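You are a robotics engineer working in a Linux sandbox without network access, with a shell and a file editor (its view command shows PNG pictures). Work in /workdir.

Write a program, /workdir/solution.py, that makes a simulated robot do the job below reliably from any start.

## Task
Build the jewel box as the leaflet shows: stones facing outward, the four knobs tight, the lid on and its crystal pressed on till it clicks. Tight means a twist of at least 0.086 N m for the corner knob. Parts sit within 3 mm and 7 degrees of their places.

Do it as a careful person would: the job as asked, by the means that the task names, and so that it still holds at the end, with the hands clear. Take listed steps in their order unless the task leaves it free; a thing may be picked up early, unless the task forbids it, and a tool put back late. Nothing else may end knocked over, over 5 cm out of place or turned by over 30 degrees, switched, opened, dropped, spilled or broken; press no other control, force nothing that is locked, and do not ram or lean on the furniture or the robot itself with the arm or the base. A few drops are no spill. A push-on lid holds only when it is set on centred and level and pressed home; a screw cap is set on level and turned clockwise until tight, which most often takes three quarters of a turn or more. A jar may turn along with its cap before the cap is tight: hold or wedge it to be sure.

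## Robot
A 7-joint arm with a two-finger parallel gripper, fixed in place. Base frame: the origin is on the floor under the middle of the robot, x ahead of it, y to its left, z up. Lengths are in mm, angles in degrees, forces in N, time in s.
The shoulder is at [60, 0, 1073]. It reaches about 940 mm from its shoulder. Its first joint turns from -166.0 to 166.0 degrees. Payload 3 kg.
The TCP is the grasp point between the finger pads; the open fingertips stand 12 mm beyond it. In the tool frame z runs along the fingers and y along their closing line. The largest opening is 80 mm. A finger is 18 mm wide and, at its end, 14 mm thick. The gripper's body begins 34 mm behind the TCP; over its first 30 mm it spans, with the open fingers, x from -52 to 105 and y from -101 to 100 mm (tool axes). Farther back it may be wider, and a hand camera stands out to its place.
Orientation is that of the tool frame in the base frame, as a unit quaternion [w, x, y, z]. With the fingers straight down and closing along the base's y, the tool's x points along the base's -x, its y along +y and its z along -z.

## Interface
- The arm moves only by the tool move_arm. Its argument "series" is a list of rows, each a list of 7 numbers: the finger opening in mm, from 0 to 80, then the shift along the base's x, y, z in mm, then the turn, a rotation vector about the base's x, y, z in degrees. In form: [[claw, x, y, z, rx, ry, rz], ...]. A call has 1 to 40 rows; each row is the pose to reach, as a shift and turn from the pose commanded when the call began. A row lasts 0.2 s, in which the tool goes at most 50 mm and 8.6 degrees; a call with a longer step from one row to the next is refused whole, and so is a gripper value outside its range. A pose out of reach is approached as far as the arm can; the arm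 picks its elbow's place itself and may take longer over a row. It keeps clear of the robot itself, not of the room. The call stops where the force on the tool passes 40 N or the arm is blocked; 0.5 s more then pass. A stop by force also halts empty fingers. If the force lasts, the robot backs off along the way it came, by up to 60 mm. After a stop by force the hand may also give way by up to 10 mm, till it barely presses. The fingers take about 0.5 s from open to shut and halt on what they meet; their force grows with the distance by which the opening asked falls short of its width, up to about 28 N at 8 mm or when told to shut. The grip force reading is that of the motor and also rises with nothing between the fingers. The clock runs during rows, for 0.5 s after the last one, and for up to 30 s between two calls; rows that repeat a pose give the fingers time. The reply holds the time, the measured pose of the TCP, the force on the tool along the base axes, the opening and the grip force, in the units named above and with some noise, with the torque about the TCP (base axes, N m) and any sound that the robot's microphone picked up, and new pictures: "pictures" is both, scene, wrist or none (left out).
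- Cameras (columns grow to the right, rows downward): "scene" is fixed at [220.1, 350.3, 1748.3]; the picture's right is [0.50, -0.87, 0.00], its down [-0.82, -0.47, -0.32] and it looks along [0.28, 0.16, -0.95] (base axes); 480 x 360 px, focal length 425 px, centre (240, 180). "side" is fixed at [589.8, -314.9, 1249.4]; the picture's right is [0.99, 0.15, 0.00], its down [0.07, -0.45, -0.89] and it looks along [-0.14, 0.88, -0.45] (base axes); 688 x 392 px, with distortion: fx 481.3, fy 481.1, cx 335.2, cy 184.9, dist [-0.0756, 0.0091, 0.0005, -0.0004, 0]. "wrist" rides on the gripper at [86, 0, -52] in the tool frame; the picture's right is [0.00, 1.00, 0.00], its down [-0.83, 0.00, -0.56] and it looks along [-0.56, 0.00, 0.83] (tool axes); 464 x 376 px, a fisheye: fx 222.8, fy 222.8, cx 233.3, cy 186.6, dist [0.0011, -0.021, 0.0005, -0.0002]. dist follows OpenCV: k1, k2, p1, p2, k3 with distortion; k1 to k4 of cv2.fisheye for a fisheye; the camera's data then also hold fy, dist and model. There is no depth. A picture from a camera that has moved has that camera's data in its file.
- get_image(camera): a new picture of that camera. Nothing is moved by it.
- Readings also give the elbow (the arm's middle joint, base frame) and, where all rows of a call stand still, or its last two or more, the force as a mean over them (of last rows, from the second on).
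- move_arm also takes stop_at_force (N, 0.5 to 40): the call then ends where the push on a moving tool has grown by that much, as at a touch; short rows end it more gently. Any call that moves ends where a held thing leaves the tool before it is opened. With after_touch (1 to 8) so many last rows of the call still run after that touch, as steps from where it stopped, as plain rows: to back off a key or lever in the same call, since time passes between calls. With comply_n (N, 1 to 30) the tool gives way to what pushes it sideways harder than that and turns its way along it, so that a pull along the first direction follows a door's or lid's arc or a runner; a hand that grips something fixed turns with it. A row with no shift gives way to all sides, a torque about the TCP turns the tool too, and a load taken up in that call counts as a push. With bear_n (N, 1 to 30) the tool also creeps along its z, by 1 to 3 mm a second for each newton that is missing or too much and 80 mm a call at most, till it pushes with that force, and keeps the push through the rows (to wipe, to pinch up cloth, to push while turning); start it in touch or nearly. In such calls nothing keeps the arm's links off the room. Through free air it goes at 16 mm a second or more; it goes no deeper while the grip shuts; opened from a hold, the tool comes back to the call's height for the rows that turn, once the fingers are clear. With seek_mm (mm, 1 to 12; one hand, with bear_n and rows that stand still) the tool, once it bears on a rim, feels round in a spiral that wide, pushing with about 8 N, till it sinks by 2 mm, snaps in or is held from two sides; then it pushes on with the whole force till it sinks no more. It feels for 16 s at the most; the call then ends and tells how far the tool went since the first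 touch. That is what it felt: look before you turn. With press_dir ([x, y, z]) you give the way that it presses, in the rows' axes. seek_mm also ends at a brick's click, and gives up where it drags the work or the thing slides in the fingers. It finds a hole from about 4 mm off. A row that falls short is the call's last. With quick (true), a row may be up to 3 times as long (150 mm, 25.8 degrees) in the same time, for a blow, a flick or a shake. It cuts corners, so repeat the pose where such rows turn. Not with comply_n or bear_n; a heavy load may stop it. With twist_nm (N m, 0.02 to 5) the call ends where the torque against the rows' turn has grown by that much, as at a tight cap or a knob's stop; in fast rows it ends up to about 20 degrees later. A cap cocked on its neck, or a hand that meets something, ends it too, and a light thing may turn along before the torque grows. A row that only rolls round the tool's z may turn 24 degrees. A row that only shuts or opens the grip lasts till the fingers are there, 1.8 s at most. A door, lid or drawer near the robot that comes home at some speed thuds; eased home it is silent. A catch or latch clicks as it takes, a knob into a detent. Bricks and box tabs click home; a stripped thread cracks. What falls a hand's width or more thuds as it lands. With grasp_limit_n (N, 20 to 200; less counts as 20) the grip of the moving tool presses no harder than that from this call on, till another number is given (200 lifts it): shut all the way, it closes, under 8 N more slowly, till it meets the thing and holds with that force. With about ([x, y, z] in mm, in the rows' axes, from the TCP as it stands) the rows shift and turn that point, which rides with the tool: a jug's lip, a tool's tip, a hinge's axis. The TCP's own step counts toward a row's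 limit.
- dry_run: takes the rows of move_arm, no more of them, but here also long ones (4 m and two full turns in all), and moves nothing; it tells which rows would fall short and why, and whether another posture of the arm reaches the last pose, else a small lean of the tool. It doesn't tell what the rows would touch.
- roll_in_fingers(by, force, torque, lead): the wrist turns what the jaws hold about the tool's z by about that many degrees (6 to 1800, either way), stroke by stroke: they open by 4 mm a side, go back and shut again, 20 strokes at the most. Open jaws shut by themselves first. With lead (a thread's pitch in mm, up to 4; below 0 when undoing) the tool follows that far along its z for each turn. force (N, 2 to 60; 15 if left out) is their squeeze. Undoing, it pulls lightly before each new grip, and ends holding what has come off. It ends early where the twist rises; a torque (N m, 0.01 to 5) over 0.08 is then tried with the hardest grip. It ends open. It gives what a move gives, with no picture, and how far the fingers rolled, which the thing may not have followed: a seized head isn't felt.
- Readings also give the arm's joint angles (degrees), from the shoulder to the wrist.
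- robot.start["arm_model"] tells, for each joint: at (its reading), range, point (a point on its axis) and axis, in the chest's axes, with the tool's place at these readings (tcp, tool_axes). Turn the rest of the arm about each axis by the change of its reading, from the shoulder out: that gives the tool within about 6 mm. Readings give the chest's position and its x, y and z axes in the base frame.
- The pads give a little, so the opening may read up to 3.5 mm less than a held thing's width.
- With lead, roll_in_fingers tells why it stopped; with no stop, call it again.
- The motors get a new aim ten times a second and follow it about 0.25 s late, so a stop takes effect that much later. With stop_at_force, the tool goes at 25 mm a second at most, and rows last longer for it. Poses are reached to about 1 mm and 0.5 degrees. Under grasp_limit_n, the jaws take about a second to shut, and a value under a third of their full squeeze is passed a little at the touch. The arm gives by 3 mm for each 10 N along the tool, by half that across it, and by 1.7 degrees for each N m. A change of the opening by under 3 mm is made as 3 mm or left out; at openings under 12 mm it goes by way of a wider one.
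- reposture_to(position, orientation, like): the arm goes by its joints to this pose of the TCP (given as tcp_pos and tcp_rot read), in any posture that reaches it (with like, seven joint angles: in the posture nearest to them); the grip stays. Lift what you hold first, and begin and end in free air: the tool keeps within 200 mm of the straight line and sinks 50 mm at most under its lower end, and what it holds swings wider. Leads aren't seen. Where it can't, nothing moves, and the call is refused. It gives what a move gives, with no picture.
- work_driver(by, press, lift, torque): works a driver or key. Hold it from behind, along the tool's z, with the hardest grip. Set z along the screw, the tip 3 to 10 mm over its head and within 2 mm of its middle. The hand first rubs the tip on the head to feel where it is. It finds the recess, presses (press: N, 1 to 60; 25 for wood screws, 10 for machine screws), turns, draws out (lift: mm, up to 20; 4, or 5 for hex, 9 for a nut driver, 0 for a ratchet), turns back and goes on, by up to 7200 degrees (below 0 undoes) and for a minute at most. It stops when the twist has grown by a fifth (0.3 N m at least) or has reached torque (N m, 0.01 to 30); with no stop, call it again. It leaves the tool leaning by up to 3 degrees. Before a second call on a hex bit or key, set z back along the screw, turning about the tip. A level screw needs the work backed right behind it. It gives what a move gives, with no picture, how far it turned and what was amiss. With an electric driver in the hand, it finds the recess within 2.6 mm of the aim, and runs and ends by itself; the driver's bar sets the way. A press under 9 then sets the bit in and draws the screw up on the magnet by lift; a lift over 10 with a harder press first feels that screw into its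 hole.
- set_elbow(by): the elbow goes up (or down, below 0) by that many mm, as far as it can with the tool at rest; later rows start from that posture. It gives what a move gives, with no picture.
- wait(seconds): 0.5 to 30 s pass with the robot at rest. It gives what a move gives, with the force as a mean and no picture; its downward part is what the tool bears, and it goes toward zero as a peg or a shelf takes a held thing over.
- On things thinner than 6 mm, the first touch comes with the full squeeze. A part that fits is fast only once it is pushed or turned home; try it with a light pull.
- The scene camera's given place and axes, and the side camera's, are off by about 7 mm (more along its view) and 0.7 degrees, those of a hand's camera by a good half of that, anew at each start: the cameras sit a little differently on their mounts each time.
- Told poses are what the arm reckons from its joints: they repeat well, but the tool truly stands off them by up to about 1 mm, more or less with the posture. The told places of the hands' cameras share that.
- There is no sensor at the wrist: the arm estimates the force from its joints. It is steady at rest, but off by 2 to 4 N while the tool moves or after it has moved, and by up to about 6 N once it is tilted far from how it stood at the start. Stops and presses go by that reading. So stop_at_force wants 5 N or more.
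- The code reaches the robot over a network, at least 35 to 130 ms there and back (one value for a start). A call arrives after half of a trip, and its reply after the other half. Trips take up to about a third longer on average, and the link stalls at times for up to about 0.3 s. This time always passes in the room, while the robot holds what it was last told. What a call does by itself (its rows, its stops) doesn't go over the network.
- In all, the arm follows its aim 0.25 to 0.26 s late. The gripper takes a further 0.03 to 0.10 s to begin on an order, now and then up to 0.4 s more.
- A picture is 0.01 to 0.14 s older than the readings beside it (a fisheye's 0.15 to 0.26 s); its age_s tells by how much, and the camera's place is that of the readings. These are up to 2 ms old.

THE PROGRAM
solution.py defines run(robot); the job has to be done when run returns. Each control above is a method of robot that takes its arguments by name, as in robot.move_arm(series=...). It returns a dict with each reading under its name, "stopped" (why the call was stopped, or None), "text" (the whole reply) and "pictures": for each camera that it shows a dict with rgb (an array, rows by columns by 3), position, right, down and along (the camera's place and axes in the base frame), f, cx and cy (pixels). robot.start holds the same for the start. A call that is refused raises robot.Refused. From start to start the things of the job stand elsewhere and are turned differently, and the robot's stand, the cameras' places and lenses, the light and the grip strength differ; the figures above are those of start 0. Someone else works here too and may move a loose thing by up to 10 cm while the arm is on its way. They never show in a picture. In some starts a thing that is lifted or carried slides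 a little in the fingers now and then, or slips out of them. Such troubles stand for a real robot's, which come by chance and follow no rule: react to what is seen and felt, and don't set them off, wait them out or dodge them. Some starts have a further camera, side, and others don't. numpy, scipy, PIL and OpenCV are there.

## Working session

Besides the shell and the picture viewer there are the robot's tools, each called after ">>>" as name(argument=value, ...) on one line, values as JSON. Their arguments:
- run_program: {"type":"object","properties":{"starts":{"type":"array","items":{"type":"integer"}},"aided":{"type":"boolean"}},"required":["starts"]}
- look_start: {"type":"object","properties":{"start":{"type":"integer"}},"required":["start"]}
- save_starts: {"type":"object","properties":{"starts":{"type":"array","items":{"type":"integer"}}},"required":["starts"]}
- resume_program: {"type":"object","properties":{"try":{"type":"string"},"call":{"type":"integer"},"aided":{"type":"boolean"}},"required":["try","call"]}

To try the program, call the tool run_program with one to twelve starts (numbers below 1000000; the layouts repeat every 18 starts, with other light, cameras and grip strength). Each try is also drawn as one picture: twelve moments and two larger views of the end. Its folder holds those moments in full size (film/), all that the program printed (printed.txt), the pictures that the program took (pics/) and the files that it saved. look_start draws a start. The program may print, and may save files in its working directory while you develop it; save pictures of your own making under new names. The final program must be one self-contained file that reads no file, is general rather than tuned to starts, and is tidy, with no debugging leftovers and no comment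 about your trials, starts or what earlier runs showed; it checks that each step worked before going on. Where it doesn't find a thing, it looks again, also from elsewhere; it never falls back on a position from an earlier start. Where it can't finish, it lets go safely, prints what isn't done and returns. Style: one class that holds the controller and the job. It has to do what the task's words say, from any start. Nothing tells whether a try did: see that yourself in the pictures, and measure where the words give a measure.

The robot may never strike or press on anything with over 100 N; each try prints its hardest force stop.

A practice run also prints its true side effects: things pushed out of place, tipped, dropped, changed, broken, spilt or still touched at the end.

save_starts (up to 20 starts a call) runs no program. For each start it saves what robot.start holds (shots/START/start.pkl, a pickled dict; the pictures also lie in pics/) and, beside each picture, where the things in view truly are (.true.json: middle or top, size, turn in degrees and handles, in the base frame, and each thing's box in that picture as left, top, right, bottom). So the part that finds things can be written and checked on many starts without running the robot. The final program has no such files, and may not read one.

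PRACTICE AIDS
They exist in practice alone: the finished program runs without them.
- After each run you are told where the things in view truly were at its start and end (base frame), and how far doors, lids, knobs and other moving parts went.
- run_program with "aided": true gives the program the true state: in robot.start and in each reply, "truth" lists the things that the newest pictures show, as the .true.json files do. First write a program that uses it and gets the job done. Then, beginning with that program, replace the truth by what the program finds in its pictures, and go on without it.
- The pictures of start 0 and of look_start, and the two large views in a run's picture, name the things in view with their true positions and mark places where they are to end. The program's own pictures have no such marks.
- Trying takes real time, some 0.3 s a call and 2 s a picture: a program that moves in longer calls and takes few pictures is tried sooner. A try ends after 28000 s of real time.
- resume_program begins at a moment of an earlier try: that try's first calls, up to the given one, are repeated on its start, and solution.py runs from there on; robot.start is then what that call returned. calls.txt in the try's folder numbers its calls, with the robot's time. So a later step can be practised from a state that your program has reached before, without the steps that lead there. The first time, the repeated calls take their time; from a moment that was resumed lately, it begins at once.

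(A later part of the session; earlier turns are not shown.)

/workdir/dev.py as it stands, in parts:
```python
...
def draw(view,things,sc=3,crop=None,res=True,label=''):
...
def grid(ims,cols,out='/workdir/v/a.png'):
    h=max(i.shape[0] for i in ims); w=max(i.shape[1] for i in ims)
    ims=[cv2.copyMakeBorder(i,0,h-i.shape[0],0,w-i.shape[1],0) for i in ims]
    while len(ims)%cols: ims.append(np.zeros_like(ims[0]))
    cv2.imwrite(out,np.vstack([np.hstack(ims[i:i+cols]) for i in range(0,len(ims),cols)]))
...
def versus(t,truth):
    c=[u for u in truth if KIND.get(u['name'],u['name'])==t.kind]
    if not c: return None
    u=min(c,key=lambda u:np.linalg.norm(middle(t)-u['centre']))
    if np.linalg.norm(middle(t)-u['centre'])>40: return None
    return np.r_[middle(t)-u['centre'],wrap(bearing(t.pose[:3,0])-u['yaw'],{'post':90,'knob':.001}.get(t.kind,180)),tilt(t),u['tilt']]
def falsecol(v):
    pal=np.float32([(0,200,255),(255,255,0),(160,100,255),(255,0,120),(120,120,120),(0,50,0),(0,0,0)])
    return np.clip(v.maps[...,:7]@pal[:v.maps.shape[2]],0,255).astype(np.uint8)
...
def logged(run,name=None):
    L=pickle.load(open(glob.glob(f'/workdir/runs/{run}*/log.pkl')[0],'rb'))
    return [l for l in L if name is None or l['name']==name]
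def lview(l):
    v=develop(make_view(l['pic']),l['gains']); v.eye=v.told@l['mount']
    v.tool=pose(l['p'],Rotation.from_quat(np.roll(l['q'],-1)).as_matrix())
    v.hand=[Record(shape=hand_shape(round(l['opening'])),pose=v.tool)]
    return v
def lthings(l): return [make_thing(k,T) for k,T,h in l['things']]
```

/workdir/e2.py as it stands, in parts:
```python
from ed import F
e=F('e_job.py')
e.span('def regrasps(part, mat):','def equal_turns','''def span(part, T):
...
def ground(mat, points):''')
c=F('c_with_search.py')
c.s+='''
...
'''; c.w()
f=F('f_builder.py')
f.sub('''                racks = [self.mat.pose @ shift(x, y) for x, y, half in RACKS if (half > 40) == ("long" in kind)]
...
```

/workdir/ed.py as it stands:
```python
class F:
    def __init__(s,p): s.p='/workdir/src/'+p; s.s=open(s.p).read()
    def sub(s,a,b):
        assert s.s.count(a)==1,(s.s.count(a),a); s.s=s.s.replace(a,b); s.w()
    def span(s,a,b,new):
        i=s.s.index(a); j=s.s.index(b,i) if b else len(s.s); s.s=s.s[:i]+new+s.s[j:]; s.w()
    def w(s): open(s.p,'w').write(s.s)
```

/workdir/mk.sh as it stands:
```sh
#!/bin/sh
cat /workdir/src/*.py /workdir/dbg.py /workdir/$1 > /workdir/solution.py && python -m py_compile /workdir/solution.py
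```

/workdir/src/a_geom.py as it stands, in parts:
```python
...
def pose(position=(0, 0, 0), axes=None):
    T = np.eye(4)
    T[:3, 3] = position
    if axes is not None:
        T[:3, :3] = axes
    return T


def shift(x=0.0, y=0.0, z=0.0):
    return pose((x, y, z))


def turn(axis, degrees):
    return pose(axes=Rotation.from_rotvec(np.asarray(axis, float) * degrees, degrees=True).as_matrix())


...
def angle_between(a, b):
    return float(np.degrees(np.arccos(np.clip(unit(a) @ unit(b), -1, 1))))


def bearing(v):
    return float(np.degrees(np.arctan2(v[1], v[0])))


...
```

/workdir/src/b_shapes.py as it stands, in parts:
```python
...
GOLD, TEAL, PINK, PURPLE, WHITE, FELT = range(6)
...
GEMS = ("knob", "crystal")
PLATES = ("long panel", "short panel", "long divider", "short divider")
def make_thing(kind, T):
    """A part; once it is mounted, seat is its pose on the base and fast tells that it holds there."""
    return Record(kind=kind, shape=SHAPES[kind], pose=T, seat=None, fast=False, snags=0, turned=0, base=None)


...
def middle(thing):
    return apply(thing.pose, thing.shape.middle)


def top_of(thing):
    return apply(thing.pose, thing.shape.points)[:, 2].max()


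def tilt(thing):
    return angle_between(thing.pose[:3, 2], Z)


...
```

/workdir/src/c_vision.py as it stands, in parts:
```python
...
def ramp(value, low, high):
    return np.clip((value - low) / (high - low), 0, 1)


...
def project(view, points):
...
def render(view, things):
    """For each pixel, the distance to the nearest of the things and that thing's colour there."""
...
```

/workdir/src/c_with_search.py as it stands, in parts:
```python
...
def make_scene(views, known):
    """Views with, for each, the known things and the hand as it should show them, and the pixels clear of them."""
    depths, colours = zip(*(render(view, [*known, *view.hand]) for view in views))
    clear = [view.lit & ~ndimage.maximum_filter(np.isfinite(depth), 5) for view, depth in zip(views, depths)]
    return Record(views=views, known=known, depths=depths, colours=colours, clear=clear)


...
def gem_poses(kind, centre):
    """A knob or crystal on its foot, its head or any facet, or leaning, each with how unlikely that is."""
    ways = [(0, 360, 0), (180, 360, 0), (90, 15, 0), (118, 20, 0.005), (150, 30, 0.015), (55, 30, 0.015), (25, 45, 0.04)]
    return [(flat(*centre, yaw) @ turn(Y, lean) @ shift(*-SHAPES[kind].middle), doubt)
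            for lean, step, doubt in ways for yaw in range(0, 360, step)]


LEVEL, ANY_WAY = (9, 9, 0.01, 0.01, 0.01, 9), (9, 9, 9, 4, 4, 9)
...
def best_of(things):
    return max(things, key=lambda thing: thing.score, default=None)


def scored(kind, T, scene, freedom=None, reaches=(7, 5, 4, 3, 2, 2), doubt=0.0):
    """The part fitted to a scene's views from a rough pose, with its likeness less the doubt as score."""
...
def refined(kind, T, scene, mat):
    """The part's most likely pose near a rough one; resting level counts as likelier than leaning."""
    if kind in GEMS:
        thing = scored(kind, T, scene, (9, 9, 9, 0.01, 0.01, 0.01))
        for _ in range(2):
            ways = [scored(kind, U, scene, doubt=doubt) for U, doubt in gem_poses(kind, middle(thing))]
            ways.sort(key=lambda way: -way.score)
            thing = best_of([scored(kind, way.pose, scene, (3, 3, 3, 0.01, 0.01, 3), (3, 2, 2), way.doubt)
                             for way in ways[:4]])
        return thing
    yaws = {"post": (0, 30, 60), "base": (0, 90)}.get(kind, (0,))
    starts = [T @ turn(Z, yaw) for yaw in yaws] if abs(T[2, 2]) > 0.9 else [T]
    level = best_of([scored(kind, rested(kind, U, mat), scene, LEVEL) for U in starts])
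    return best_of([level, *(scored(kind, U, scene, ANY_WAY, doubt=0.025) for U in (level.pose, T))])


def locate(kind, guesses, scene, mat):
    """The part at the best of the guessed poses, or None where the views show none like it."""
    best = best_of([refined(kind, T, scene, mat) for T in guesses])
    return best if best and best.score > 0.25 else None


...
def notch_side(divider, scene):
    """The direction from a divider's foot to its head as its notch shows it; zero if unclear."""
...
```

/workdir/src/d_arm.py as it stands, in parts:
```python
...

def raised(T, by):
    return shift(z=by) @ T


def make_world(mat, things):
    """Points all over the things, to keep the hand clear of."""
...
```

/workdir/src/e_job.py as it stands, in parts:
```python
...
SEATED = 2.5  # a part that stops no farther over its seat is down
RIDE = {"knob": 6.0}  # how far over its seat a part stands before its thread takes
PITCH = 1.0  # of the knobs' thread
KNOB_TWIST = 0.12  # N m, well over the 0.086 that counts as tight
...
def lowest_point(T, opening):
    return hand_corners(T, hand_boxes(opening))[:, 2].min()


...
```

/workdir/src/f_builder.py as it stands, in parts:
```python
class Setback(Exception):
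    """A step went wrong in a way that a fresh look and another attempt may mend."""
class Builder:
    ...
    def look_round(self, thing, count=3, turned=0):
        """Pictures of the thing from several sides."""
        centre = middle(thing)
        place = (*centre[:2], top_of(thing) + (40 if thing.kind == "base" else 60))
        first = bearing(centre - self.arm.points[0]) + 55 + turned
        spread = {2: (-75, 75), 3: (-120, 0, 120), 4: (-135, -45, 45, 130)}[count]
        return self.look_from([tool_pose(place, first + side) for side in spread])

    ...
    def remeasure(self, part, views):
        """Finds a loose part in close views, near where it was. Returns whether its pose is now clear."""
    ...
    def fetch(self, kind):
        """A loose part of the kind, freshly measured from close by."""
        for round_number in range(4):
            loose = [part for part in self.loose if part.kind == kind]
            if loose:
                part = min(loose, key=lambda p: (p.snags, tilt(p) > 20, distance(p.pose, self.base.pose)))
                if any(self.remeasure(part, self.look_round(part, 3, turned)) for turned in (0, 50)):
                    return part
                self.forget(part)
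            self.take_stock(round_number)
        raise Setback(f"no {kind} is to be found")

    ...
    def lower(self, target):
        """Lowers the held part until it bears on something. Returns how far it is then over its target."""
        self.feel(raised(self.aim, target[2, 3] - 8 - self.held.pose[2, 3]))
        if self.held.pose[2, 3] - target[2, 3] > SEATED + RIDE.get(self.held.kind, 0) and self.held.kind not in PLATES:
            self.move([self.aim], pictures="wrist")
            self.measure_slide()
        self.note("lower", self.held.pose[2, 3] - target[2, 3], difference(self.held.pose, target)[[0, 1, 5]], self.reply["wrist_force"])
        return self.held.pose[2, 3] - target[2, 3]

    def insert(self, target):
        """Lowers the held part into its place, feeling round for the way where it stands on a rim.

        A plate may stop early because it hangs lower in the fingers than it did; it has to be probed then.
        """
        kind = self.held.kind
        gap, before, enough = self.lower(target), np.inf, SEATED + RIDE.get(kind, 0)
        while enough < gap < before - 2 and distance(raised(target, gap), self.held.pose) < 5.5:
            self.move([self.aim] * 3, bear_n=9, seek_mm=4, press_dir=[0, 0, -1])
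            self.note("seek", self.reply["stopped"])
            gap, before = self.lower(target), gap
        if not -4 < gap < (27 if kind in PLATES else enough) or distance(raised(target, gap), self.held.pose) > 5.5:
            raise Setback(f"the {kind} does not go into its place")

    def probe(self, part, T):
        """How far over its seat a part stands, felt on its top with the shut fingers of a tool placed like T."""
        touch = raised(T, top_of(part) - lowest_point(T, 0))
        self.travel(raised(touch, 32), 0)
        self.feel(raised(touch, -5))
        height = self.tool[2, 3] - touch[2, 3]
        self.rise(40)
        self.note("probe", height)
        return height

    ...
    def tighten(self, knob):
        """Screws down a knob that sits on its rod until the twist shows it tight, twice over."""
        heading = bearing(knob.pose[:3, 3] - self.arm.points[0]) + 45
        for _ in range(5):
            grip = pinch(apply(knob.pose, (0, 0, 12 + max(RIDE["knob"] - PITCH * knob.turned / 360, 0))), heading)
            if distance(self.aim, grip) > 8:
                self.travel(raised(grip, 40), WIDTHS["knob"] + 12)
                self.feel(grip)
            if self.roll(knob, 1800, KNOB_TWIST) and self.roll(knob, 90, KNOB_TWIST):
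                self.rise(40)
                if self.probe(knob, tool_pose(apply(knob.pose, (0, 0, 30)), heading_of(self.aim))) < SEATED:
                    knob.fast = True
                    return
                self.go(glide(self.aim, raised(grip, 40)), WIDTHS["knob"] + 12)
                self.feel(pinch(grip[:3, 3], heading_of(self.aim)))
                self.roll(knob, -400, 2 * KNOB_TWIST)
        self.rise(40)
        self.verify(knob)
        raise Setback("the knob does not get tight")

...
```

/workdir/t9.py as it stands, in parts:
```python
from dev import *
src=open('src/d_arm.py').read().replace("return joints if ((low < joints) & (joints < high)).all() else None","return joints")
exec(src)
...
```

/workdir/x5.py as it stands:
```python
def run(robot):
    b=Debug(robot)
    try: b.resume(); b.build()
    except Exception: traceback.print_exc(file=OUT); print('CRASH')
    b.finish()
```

View /workdir/v/a.png

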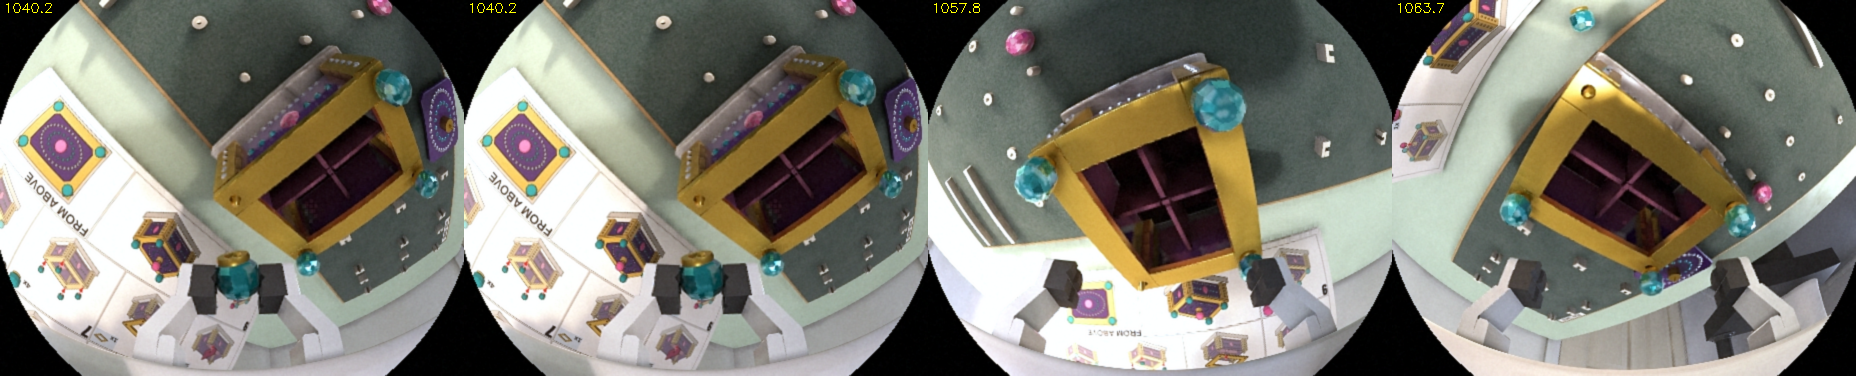

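```bash
cd /workdir && for d in runs/01[678]*; do awk '/== knob/{p=1} /== lid/{p=0} p&&/ lower /{printf "%s ",$3}' $d/out.txt; done; echo; for d in runs/01[678]*; do awk '/== lid/{p=1} /== crystal/{p=0} p&&/ verify /{printf "%s %s %s %s; ",$3,$4,$5,$6}' $d/out.txt; done; echo; grep -h "seen knob" runs/01[678]*/out.txt | awk '{print $NF}' | sort | uniq -c | tr '\n' ';'; cat > t32.py <<'E'
from dev import *
L=logged('018_start10')
ls=[l for l in L if 1014<l['time']<1028][-3:]
l2=[l for l in L if 1029<l['time']<1031][0]
th=lthings(l2); k=min(th,key=lambda t:np.linalg.norm(middle(t)[:2]-[487,146]) if t.kind=='knob' else 1e9)
print([(u['centre'],u['tilt'],u['yaw']) for u in l2['truth'] if 'knob' in u['name']])
k=min([t for t in th if t.kind=='knob'],key=lambda t:np.linalg.norm(middle(t)-l2['p'])); print(middle(k))
V=[lview(l) for l in ls]; sc=make_scene(V,[t for t in th if t is not k])
ways=[scored('knob',U,sc,(3,3,3,.01,.01,3),(3,2,2)) for U,d in gem_poses('knob',middle(k))]
ways.sort(key=lambda w:-w.score); print([(round(w.score,3),round(tilt(w)),round(bearing(w.pose[:3,2]))) for w in ways[:8]])
ims=[draw(v,[],sc=6,crop=(middle(k),28)) for v in V]
ims+=[cv2.getRectSubPix(cv2.resize(falsecol(v),None,fx=6,fy=6),(336,336),tuple(project(v,middle(k))*6)) for v in V]
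grid([cv2.resize(i,(220,220)) for i in ims],6)
E
python t32.py
```

```text
5.76 5.91 5.31 6.74 5.56 6.05 5.76 5.98 5.87 6.37 5.67 5.83 6.01 5.93 5.80 5.80 5.90 6.06 6.03 8.38 5.88 5.50 5.65 5.71 5.54 6.82 6.69 5.73 7.18 5.97 5.94 6.24 5.85 6.70 6.36 6.33 6.37 5.95 6.01 6.34 5.84 5.99 5.86 5.93 5.91 6.00 6.00 5.53 6.04 
True 0.87 [ 0.4; True 0.77 [ 0.2; True 0.90 [ 0.2; True 0.82 [ 0.; 0.85 [ 0.4 0.7; 0.87 [ 0.3 0.6; 0.82 [ 0.5 0.3; 0.70 [ 0.6 -0.6; 0.75 [ 1.2 -1.; 0.81 [ 0.1 -0.5; 0.76 [-0.3 0.5 0.4; 0.80 [-0.2 0.1 -0.1; 
     14 0;     49 0/0;      1 0/53;      1 118/117;      1 150/149;      7 90;     10 90/90;      3 90/94;[([470.0, 554.0, 837.0], 0, -20.0), ([487.0, 146.0, 751.0], 53, -85.0), ([465.0, 415.0, 841.0], 0, 122.0)]
[487.69 145.37 751.26]
[(0.729, 55, 62), (0.722, 55, 33), (0.721, 25, 46), (0.716, 25, -1), (0.714, 0, 159), (0.705, 25, 90), (0.705, 25, -44), (0.701, 55, 2)]
```

View /workdir/v/a.png

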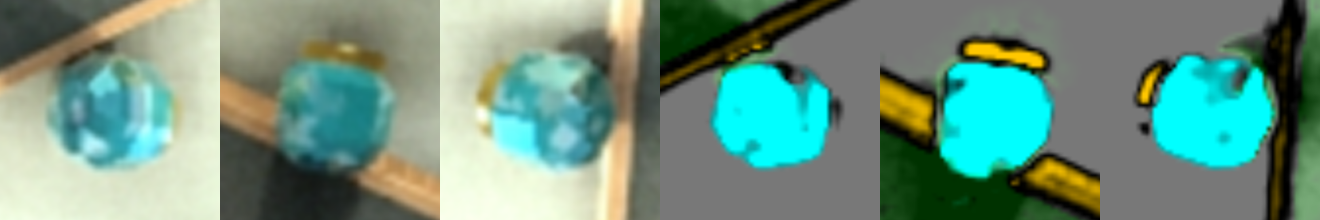

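```bash
cd /workdir && cat > t36.py <<'E'
from dev import *
import re
out=[]
for d in sorted(glob.glob('runs/01[678]*')):
    if not os.path.exists(d+'/log.pkl'): continue
    L=pickle.load(open(d+'/log.pkl','rb')); times=np.array([l['time'] for l in L])
    for line in open(d+'/out.txt'):
        m=re.match(r' *(\d+) (seen|grip) (knob|crystal|long|short|\d)',line)
        if not m or (m[2]=='seen' and 'True' not in line): continue
        t=float(m[1]); k=np.flatnonzero(times<t+0.51)[-1]
        if k+1>=len(L): continue
        if m[2]=='grip':
            l=L[k]; held=[i for i,x in enumerate(l['things']) if x[2]]
            if held and l['things'][held[0]][0] in GEMS: out.append(dict(run=d,t=t,what='grip',ls=[l],i=held[0],things=l['things'],line=line))
            continue
        ls=L[k-2:k+1]; th=L[k+1]['things']; kind=line.split('seen ')[1].split(' True')[0]
        if kind in PLATES and not (d.startswith('runs/018') and any(abs(float(x.split()[0])-t+15)<6 for x in open(d+'/out.txt') if 'DROP' in x)): continue
        c=np.mean([l['p'] for l in ls],0); cand=[i for i,x in enumerate(th) if x[0]==kind]
        i=min(cand,key=lambda i:np.linalg.norm(th[i][1][:2,3]-c[:2]))
        out.append(dict(run=d,t=t,what=kind,ls=ls,i=i,things=th,line=line,before=ls[-1]['things']))
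    del L
pickle.dump(out,open('gems.pkl','wb')); print(len(out),{w:sum(o['what']==w for o in out) for w in {o['what'] for o in out}})
E
python t36.py; ls -la gems.pkl; cat > t37.py <<'E'
from dev import *
def like2(thing,scene,W):
    hit, area = 0.0, 10.0
    for view, behind, backdrop, clear in zip(scene.views, scene.depths, scene.colours, scene.clear):
        depth, colour = render(view, [thing])
        x, y, w, h = cv2.boundingRect(np.isfinite(depth).view(np.uint8))
        if w:
            window = np.s_[max(y - 3, 0):y + h + 3, max(x - 3, 0):x + w + 3]
            depth,colour,gold=depth[window],colour[window],view.maps[window][...,GOLD]
            shown=(depth<behind[window]-4)&view.lit[window]&(backdrop[window]!=GOLD)
            hit+=(gold[shown&(colour==GOLD)]-W).sum(); area+=shown.sum()
    return hit/area
D=[o for o in pickle.load(open('gems.pkl','rb')) if o['what'] in (GEMS if sys.argv[1]=='seen' else ['grip'])]
for o in D:
    th=[make_thing(k,T) for k,T,h in o['things']]; g=th[o['i']]; V=[lview(l) for l in o['ls']]; sc=make_scene(V,[t for t in th if t is not g])
    c=middle(scored(g.kind,g.pose,sc,(3,3,3,.01,.01,.01),(3,2,2)))
    ways=[scored(g.kind,U,sc) for U,d in gem_poses(g.kind,c)]
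    for w in ways: w.c=like2(w,sc,.3)
    r=[]
    for K in (0,2,4):
        f=lambda w:w.score+K*w.c
        up=f(ways[0]); b=max([w for w in ways if tilt(w)>40],key=f); r.append('%+.2f(%d)'%(up-f(b),tilt(b)))
    tr=o['line'].split('tilt')[-1].strip()
    print(g.kind[0],tr,*r,end=' | ',flush=True)
E
(python t37.py seen > o1.txt & python t37.py grip > o2.txt; wait); tr '|' '\n' < o1.txt | sed 's/^ *//' | sort -k2,2 -k4,4 | awk '{k=$1" "$2; a[k]=a[k]" "$3"/"$4; } END{for(k in a) print k":"a[k]}' | sed 's/([0-9]*)//g'; echo; tr '|' '\n' < o2.txt | sed 's/^ *//' | sort -k2,2 -k4,4 | awk '{k=$1" "$2; a[k]=a[k]" "$3"/"$4; } END{for(k in a) print k":"a[k]}' | sed 's/([0-9]*)//g'
```

```text
192 {'short panel': 3, 'long divider': 4, 'knob': 86, 'long panel': 5, 'grip': 70, 'short divider': 4, 'crystal': 20}
-rw-r--r-- 1 agent agent 231480764 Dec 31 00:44 gems.pkl
k 90/90: -0.04/-0.09 -0.09/-0.19 -0.09/-0.20 -0.09/-0.22 -0.11/-0.25 -0.11/-0.27 -0.15/-0.33 -0.15/-0.35 -0.15/-0.35 -0.17/-0.36
c 55: -0.05/-0.08 -0.05/-0.08 -0.05/-0.08 -0.05/-0.09 -0.05/-0.09
c 0: +0.03/+0.05 +0.03/+0.06 +0.03/+0.06 +0.04/+0.06 +0.03/+0.06 +0.04/+0.07 +0.04/+0.07 +0.04/+0.07 +0.04/+0.07 +0.05/+0.07 +0.05/+0.07 +0.05/+0.08 +0.05/+0.08 +0.04/+0.08 +0.06/+0.09
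k 118/117: -0.22/-0.47
k 0: -0.01/+0.00 +0.01/+0.03 +0.02/+0.05 +0.03/+0.06 +0.03/+0.06 +0.03/+0.06 +0.03/+0.06 +0.04/+0.06 +0.05/+0.07 +0.04/+0.07 +0.04/+0.07 +0.06/+0.08 +0.05/+0.08 +0.06/+0.09
k 90/94: -0.15/-0.35 -0.16/-0.37 -0.17/-0.40
k 0/0: +0.00/+0.01 +0.01/+0.03 +0.02/+0.03 +0.00/+0.03 +0.02/+0.04 +0.03/+0.04 +0.03/+0.04 +0.02/+0.05 +0.03/+0.05 +0.02/+0.05 +0.03/+0.05 +0.03/+0.06 +0.04/+0.06 +0.04/+0.06 +0.04/+0.06 +0.03/+0.06 +0.03/+0.06 +0.03/+0.06 +0.04/+0.06 +0.04/+0.07 +0.04/+0.07 +0.04/+0.07 +0.04/+0.07 +0.04/+0.07 +0.04/+0.07 +0.04/+0.07 +0.04/+0.07 +0.04/+0.07 +0.04/+0.07 +0.05/+0.07 +0.05/+0.08 +0.05/+0.08 +0.05/+0.08 +0.05/+0.08 +0.05/+0.08 +0.05/+0.08 +0.05/+0.08 +0.05/+0.08 +0.05/+0.08 +0.05/+0.08 +0.05/+0.08 +0.05/+0.08 +0.06/+0.08 +0.06/+0.09 +0.06/+0.09 +0.06/+0.09 +0.07/+0.10 +0.01/-0.00 +0.00/-0.09
k 90: -0.06/-0.13 -0.06/-0.13 -0.07/-0.15 -0.08/-0.15 -0.12/-0.26 -0.14/-0.32 -0.18/-0.38
k 150/149: -0.35/-0.77
k 0/53: -0.01/-0.02

c 0: -0.01/+0.00 -0.04/+0.00 -0.03/+0.01 -0.05/+0.01 -0.01/+0.03 -0.04/+0.03 -0.02/+0.04 -0.03/+0.04 +0.04/+0.12 -0.03/-0.02 -0.03/-0.02 -0.03/-0.02 -0.03/-0.02 -0.02/-0.03 -0.03/-0.03
k 0: -0.07/+0.00 -0.08/+0.01 -0.06/+0.03 -0.08/+0.04 +0.00/+0.07 +0.02/+0.09 +0.01/+0.10 -0.04/+0.10 +0.04/+0.13 -0.10/-0.04 -0.09/-0.05 -0.10/-0.05
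k 1: -0.11/-0.05
k 0/0: -0.05/+0.01 -0.04/+0.01 -0.02/+0.03 -0.03/+0.03 -0.04/+0.03 -0.08/+0.04 -0.06/+0.05 -0.01/+0.05 -0.09/+0.06 -0.00/+0.07 -0.02/+0.07 -0.04/+0.07 +0.01/+0.07 +0.01/+0.08 +0.01/+0.08 +0.01/+0.09 +0.02/+0.10 +0.03/+0.11 -0.08/+0.11 +0.02/+0.12 +0.03/+0.12 +0.04/+0.15 -0.08/-0.01 -0.09/-0.01 -0.09/-0.01 -0.09/-0.03 -0.10/-0.03 -0.10/-0.03 -0.09/-0.04 -0.07/-0.04 -0.05/-0.05 -0.05/-0.05 -0.10/-0.06 -0.10/-0.07 -0.10/-0.07 -0.06/-0.07 -0.10/-0.08
k 0/1: +0.04/+0.10 -0.08/-0.04 -0.09/-0.05
k 0/53: -0.11/-0.26
k 1/0: -0.10/-0.11
```

```bash
cd /workdir && cat > t38.py <<'E'
from dev import *
D=[o for o in pickle.load(open('gems.pkl','rb')) if o['what']=='knob']
ims=[]
for o in [o for o in D if '0/53' in o['line']]+[o for o in D if '90/90' in o['line']][:1]+[o for o in D if '118/' in o['line']][:1]:
    th=[make_thing(k,T) for k,T,h in o['things']]; g=th[o['i']]; V=[lview(l) for l in o['ls']]; sc=make_scene(V,[t for t in th if t is not g])
    ways=[scored('knob',U,sc,(3,3,3,.01,.01,3),(3,2,2)) for U,d in gem_poses('knob',middle(g)) if angle_between(U[:3,2],Z)>40]
    b=best_of(ways); print(o['line'],b.score,tilt(b))
    for v in V: ims.append(draw(v,[b],sc=7,crop=(middle(b),22)))
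grid([cv2.resize(i,(230,230)) for i in ims],5)
E
python t38.py
```

```text
1027 seen knob True 0.71 moved 2 [ 0.7 -0.6  0.3] yaw 84.5 tilt 0/53 
 0.7291898424830452 54.99994415349861
 804 seen knob True 0.78 moved 6 [-0.4 -0.8 -0. ] yaw 95.7 tilt 90/90 
 0.7804831583251655 89.99992214043961
1257 seen knob True 0.78 moved 1 [0.4 0.6 1. ] yaw 81.7 tilt 118/117 
 0.7888054770315432 117.99996307389425
```

View /workdir/v/a.png

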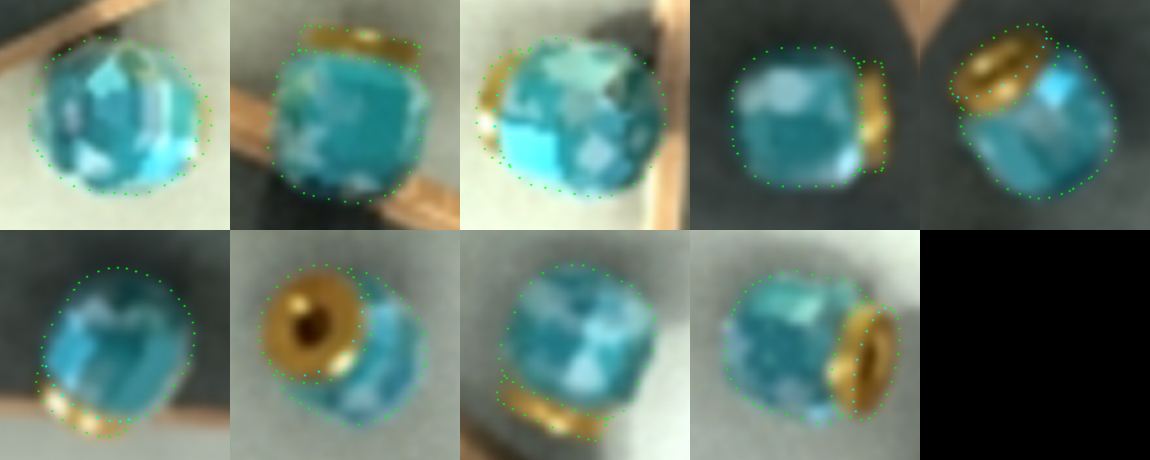

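```bash
cd /workdir && cat > t37.py <<'E'
from dev import *
def collar(thing,scene,mode):
    hit, area = 0.0, 10.0
    for view, behind, backdrop in zip(scene.views, scene.depths, scene.colours):
        depth, colour = render(view, [thing])
        shown=(depth<behind-4)&view.lit&(backdrop!=GOLD)
        r,g,b=view.rgb[shown].T; c=colour[shown]==GOLD
        warm=ramp((np.minimum(r,g*1.3)-b)/(g+b+.05),0.03,0.2)
        if mode==0: hit+=(warm[c]-.4).sum()
        else: hit+=(warm[c]-.4).sum()-.6*warm[~c].sum()
        area+=shown.sum()
    return hit/area
D=[o for o in pickle.load(open('gems.pkl','rb')) if o['what'] in GEMS][int(sys.argv[1])::2]
for o in D:
    th=[make_thing(k,T) for k,T,h in o['things']]; g=th[o['i']]; V=[lview(l) for l in o['ls']]; sc=make_scene(V,[t for t in th if t is not g])
    c=middle(g)
    ways=[scored(g.kind,U,sc) for U,d in gem_poses(g.kind,c)]
    ways=[ways[0]]+sorted([w for w in ways if tilt(w)>40],key=lambda w:-w.score)[:4]
    ways=[scored(g.kind,w.pose,sc,(3,3,3,.01,.01,3),(3,2,2)) for w in ways]
    r=[]
    for K,mode in ((0,0),(2,0),(1,1)):
        f=lambda w:w.score+K*collar(w,sc,mode)
        r.append('%+.2f'%(f(ways[0])-max(map(f,ways[1:]))))
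    tr=o['line'].split('tilt')[-1].strip()
    print(g.kind[0],tr,*r,flush=True)
E
(python t37.py 0 > o1.txt & python t37.py 1 > o2.txt; wait); cat o1.txt o2.txt | sort -k1,2 -k4,4n | awk '{k=$1" "$2; n[k]++; if(n[k]<7) a[k]=a[k]" "$3"/"$4"/"$5; } END{for(k in a) print k,n[k]":"a[k]}'
```

```text
k 90/90 10: -0.16/-0.38/-0.33 -0.14/-0.37/-0.30 -0.13/-0.36/-0.29 -0.14/-0.36/-0.31 -0.11/-0.31/-0.27 -0.10/-0.30/-0.24
c 55 5: -0.05/-0.11/-0.07 -0.05/-0.11/-0.08 -0.04/-0.10/-0.07 -0.05/-0.10/-0.07 -0.05/-0.10/-0.07
c 0 15: +0.03/+0.08/+0.05 +0.04/+0.04/+0.04 +0.04/+0.05/+0.04 +0.04/+0.05/+0.04 +0.04/+0.06/+0.04 +0.04/+0.06/+0.05
k 118/117 1: -0.22/-0.56/-0.52
k 0 14: +0.02/+0.04/+0.03 +0.03/+0.07/+0.05 +0.03/+0.07/+0.05 +0.03/+0.07/+0.05 +0.03/+0.07/+0.05 +0.04/+0.07/+0.06
k 90/94 3: -0.17/-0.43/-0.37 -0.17/-0.39/-0.34 -0.15/-0.38/-0.32
k 0/0 49: +0.00/-0.11/-0.09 +0.01/-0.03/-0.02 +0.00/-0.01/-0.02 +0.01/+0.02/+0.01 +0.01/+0.03/+0.02 +0.02/+0.06/+0.04
k 90 7: -0.17/-0.44/-0.38 -0.12/-0.34/-0.28 -0.11/-0.32/-0.27 -0.06/-0.24/-0.18 -0.07/-0.24/-0.18 -0.06/-0.23/-0.18
k 150/149 1: -0.35/-0.86/-0.85
k 0/53 1: -0.01/-0.05/-0.04
```

```bash
cd /workdir && cat > t38.py <<'E'
from dev import *
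D=[o for o in pickle.load(open('gems.pkl','rb')) if o['what'] in GEMS]
o1=open('o1.txt').read().split('\n')[:-1]; o2=open('o2.txt').read().split('\n')[:-1]
R=[None]*len(D); R[0::2]=o1; R[1::2]=o2
ims=[]
for o,r in zip(D,R):
    w=r.split()
    if w[1] in('0','0/0') and float(w[3])<0.025:
        print(o['run'],o['t'],r); th=[make_thing(k,T) for k,T,h in o['things']]; g=th[o['i']]
        for l in o['ls']: ims.append(draw(lview(l),[g],sc=5,crop=(middle(g),26)))
grid([cv2.resize(i,(200,200)) for i in ims],6)
E
python t38.py
```

```text
runs/016_start1 1729.0 k 0/0 +0.01 +0.02 +0.01
runs/016_start5 92.0 k 0/0 +0.01 -0.03 -0.02
runs/017_start13 1244.0 k 0/0 +0.00 -0.01 -0.02
runs/017_start16 569.0 k 0 -0.00 +0.02 +0.01
runs/018_start11 309.0 k 0/0 +0.00 -0.11 -0.09
runs/018_start4 979.0 k 0/0 +0.03 +0.02 +0.03
runs/018_start7 865.0 k 0/0 -0.01 +0.02 +0.01
runs/018_start7 1119.0 k 0 +0.04 -0.00 +0.02
```

View /workdir/v/a.png

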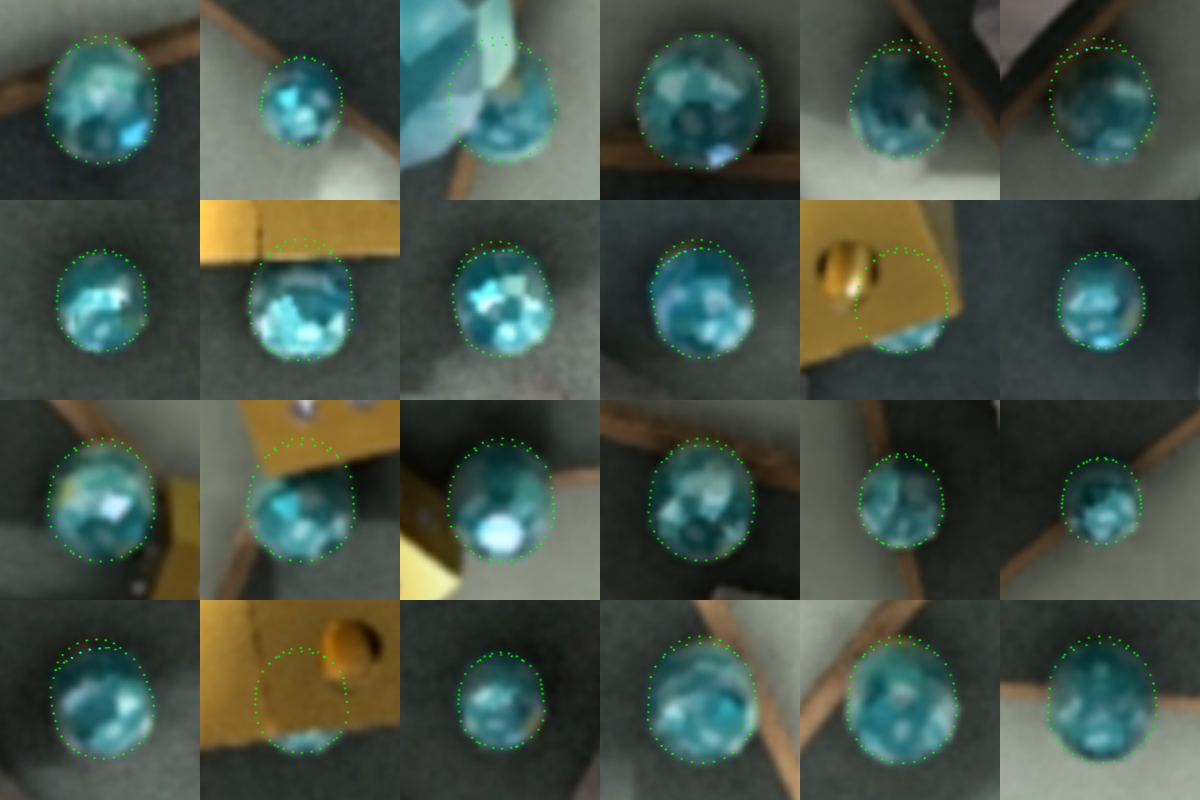

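```bash
cd /workdir && python - <<'E'
from ed import F
f=F('c_with_search.py')
f.sub("(55, 30, 0.015)","(55, 30, 0.007)")
f.sub('''    return best_of([level, *(scored(kind, U, scene, ANY_WAY, doubt=0.025) for U in (level.pose, T))])''',
'''    perched = [raised(level.pose, by) for by in (6, 13) if kind in PLATES]
    return best_of([level, *(scored(kind, U, scene, ANY_WAY, doubt=0.025) for U in (level.pose, T, *perched))])''')
f=F('d_arm.py')
f.sub('''def raised(T, by):
    return shift(z=by) @ T


''','')
f=F('a_geom.py')
f.sub('''def turn(axis, degrees):''','''def raised(T, by):
    return shift(z=by) @ T


def turn(axis, degrees):''')
f=F('e_job.py')
f.sub('''RIDE = {"knob": 6.0}  # how far over its seat a part stands before its thread takes
''','''RIDE = 6.0  # how far over its seat a knob stands before its thread takes
ENTERED = {"knob": 7.4, "crystal": 5.0}  # over its seat, for a gem whose hole has found the rod or pin
''')
f=F('f_builder.py')
f.sub("> SEATED + RIDE.get(self.held.kind, 0) and","> ENTERED.get(self.held.kind, SEATED) and")
f.sub("np.inf, SEATED + RIDE.get(kind, 0)","np.inf, ENTERED.get(kind, SEATED)")
f.sub('RIDE["knob"] - PITCH','RIDE - PITCH')
f.sub('''            raise Setback(f"the {kind} does not go into its place")''','''            self.held.snags += 1
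            raise Setback(f"the {kind} does not go into its place")''')
f.sub("if any(self.remeasure(part, self.look_round(part, 3, turned)) for turned in (0, 50)):","if any(self.remeasure(part, self.look_round(part, 3, turned + 35 * part.snags)) for turned in (0, 50)):")
f.sub("touch = raised(T, top_of(part) - lowest_point(T, 0))","touch = raised(T, top_of(part) + 1 - lowest_point(T, 0))")
E
cat > t38.py <<'E'
from dev import *
D=[o for o in pickle.load(open('gems.pkl','rb')) if o['what'] in PLATES]
for o in D:
    th=[make_thing(k,T) for k,T,h in o['before']]; g=th[o['i']]; V=[lview(l) for l in o['ls']]; sc=make_scene(V,[t for t in th if t is not g])
    mat=make_thing('mat',o['ls'][0]['mat']); f=locate(g.kind,[g.pose],sc,mat)
    print(o['run'][-7:],g.kind,'%.2f'%f.score,versus(f,o['ls'][-1]['truth']),notch_side(f,sc)[2] if 'div' in g.kind else '')
E
python t38.py
```

```text
start10 long panel 0.87 [ 0.89 -0.37 -1.2  -0.32  0.    0.  ] 
start10 long divider 0.90 [ 1.   -0.23 -0.69 -0.22  0.    0.  ] 0.9999999996148402
start12 short panel 0.82 [ 0.82  0.48 -0.05 -0.29  0.    0.  ] 
start12 long divider 0.88 [ 0.41 -0.18  0.46  0.42  7.86  8.  ] 0.9905986761804003
start14 long panel 0.88 [ 0.3   0.07 -0.93 -0.47  0.    0.  ] 
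start14 short divider 0.87 [-0.18  0.44 -0.43 -0.8   0.    0.  ] 0.999999999974797
_start2 long panel 0.86 [-0.07 -0.28 -0.9   0.74  6.97  9.  ] 
_start2 short divider 0.91 [-0.19  0.7  -0.03  0.15  0.53  0.  ] 0.9999576411741963
_start4 short panel 0.85 [-0.64 -0.49 -1.33 -0.92  0.    0.  ] 
_start4 long divider 0.88 [-0.53 -0.24  0.11 -0.3   8.34  8.  ] 0.9894319220896285
_start6 long panel 0.87 [-0.26 -0.44 -1.13 -0.03  0.    0.  ] 
_start6 short divider 0.88 [-0.35 -0.42 -0.55 -0.02 11.42 12.  ] 0.9801967835565276
_start7 long panel 0.81 [-0.73 -0.14 -0.1  -0.07  3.26  3.  ] 
_start7 long divider 0.87 [-0.57  0.43  0.43 -0.01  0.    0.  ] 0.9999999998800169
_start9 short panel 0.79 [ 0.26 -0.55 -1.36 -0.13  2.07  2.  ] 
_start9 short divider 0.89 [-0.27 -0.38 -0.34  0.04  0.44  0.  ] 0.9999702196870931
```

View /workdir/runs/018_start4/film.png

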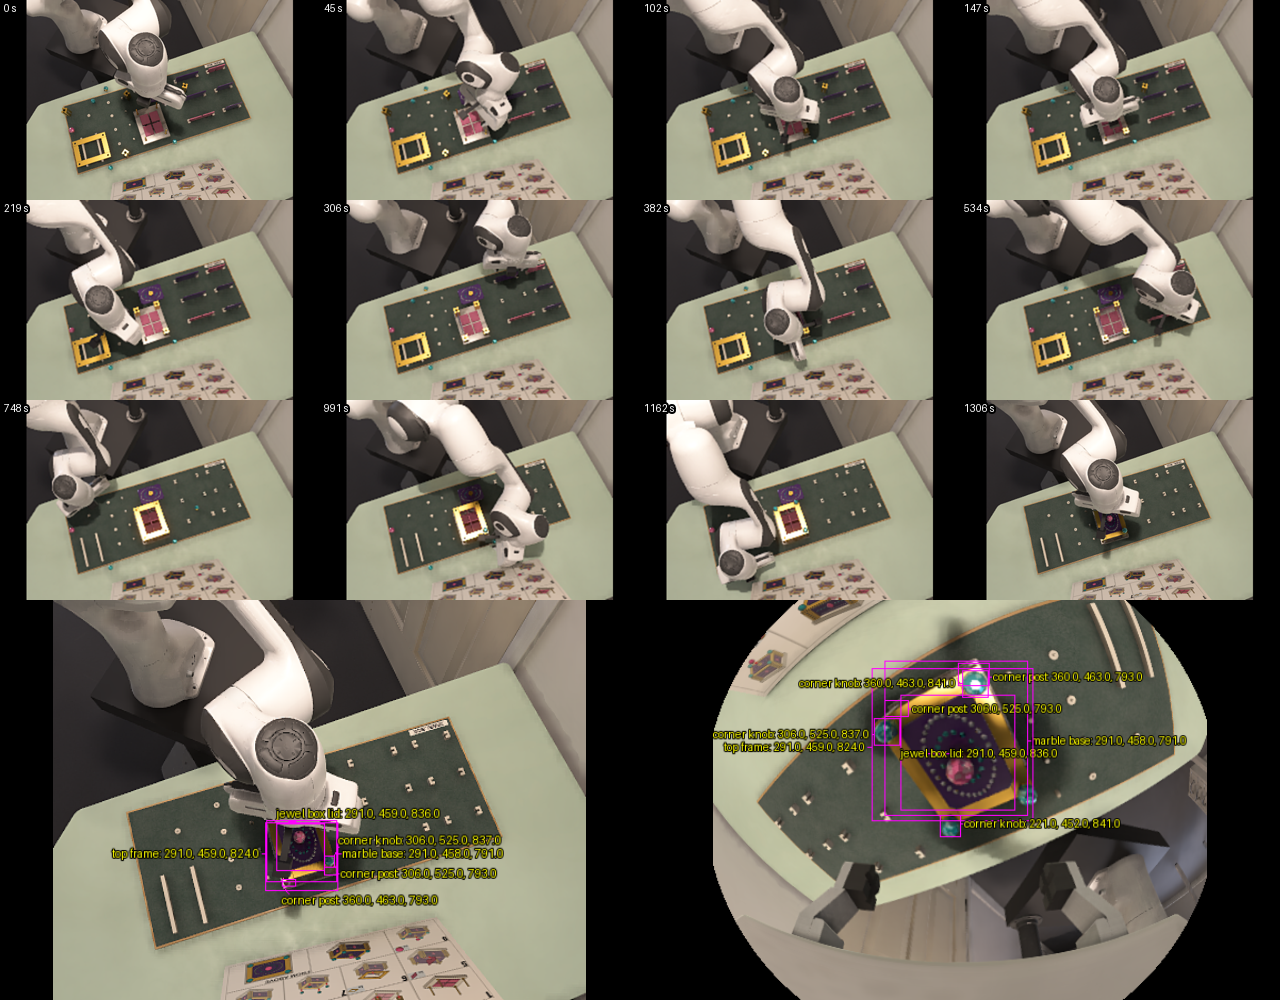

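```bash
cd /workdir && rm -f gems.pkl; df -h . | tail -1; du -sh runs; ls runs/018_start4 | head; cat runs/018_start4/printed.txt | tail -5; tail -3 runs/018_start4/calls.txt
```

```text
/dev/vda        252G  4.5G   77G   6% /
3.1G	runs
calls.txt
film
film.png
log.pkl
out.txt
pics
printed.txt
solution.py
states.pkl
Setback: dropped on purpose.
Setback: dropped on purpose.
The jewel box is built.
time 1305.9 1782
422 1301.6 s move_arm
423 1302.8 s move_arm
424 1305.9 s move_arm
```

```bash
cd /workdir && sh mk.sh x5.py && python - <<'E'
import re
s=open('/workdir/solution.py').read()
print(len(s.split('\n')))
E
(timeout 280 python t13.py 0 3 5 7 8 9 13 14 17 > o1.txt & timeout 280 python t13.py 1 2 4 6 10 11 12 15 16 > o2.txt; wait); cat o1.txt o2.txt | cut -c1-220
```

```text
1876
0 post R(90) 4 ok 1; short panel ok 18; knob R(180) 17 R(90) 15 ok 3 | 16s
3 knob R(0) 9 ok 3 | 13s
5 SHUT knob 13; post R(90) 33 R(90) 6 ok 0 | 16s
7 post R(90) 31 R(90) 6 ok 0; short panel R(0) inf; knob R(0) 5 ok 3; knob R(117) 5 R(90) 15 ok 3 | 23s
8 knob ok 10; knob R(90) 32 R(90) 15 ok 3; knob R(90) 14 ok 3; lid ok 11 | 13s
9 post R(90) 4 ok 0; knob R(90) 28 R(90) 13 ok 3 | 9s
13 post R(90) 37 R(90) 8 ok 0; knob R(0) 8 ok 3; knob R(0) 5 ok 3 | 11s
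14 post R(90) 32 R(90) 6 ok 0 | 5s
17 knob R(149) 15 R(90) 15 ok 3 | 8s
1  | 4s
2 knob R(90) 27 R(90) 14 ok 3; knob R(90) 32 R(90) 14 ok 3; knob R(94) 31 R(90) 14 ok 3 | 19s
4 knob R(0) 8 ok 3; knob R(0) 6 ok 3 | 15s
6 knob R(0) 8 ok 3; knob R(0) 2 ok 3 | 13s
10 knob R(50) 5 ok 3 | 5s
11 lid ok 8 | 4s
12 knob R(0) 6 ok 3 | 8s
15 knob R(0) 1 ok 3 | 4s
16  | 4s
```

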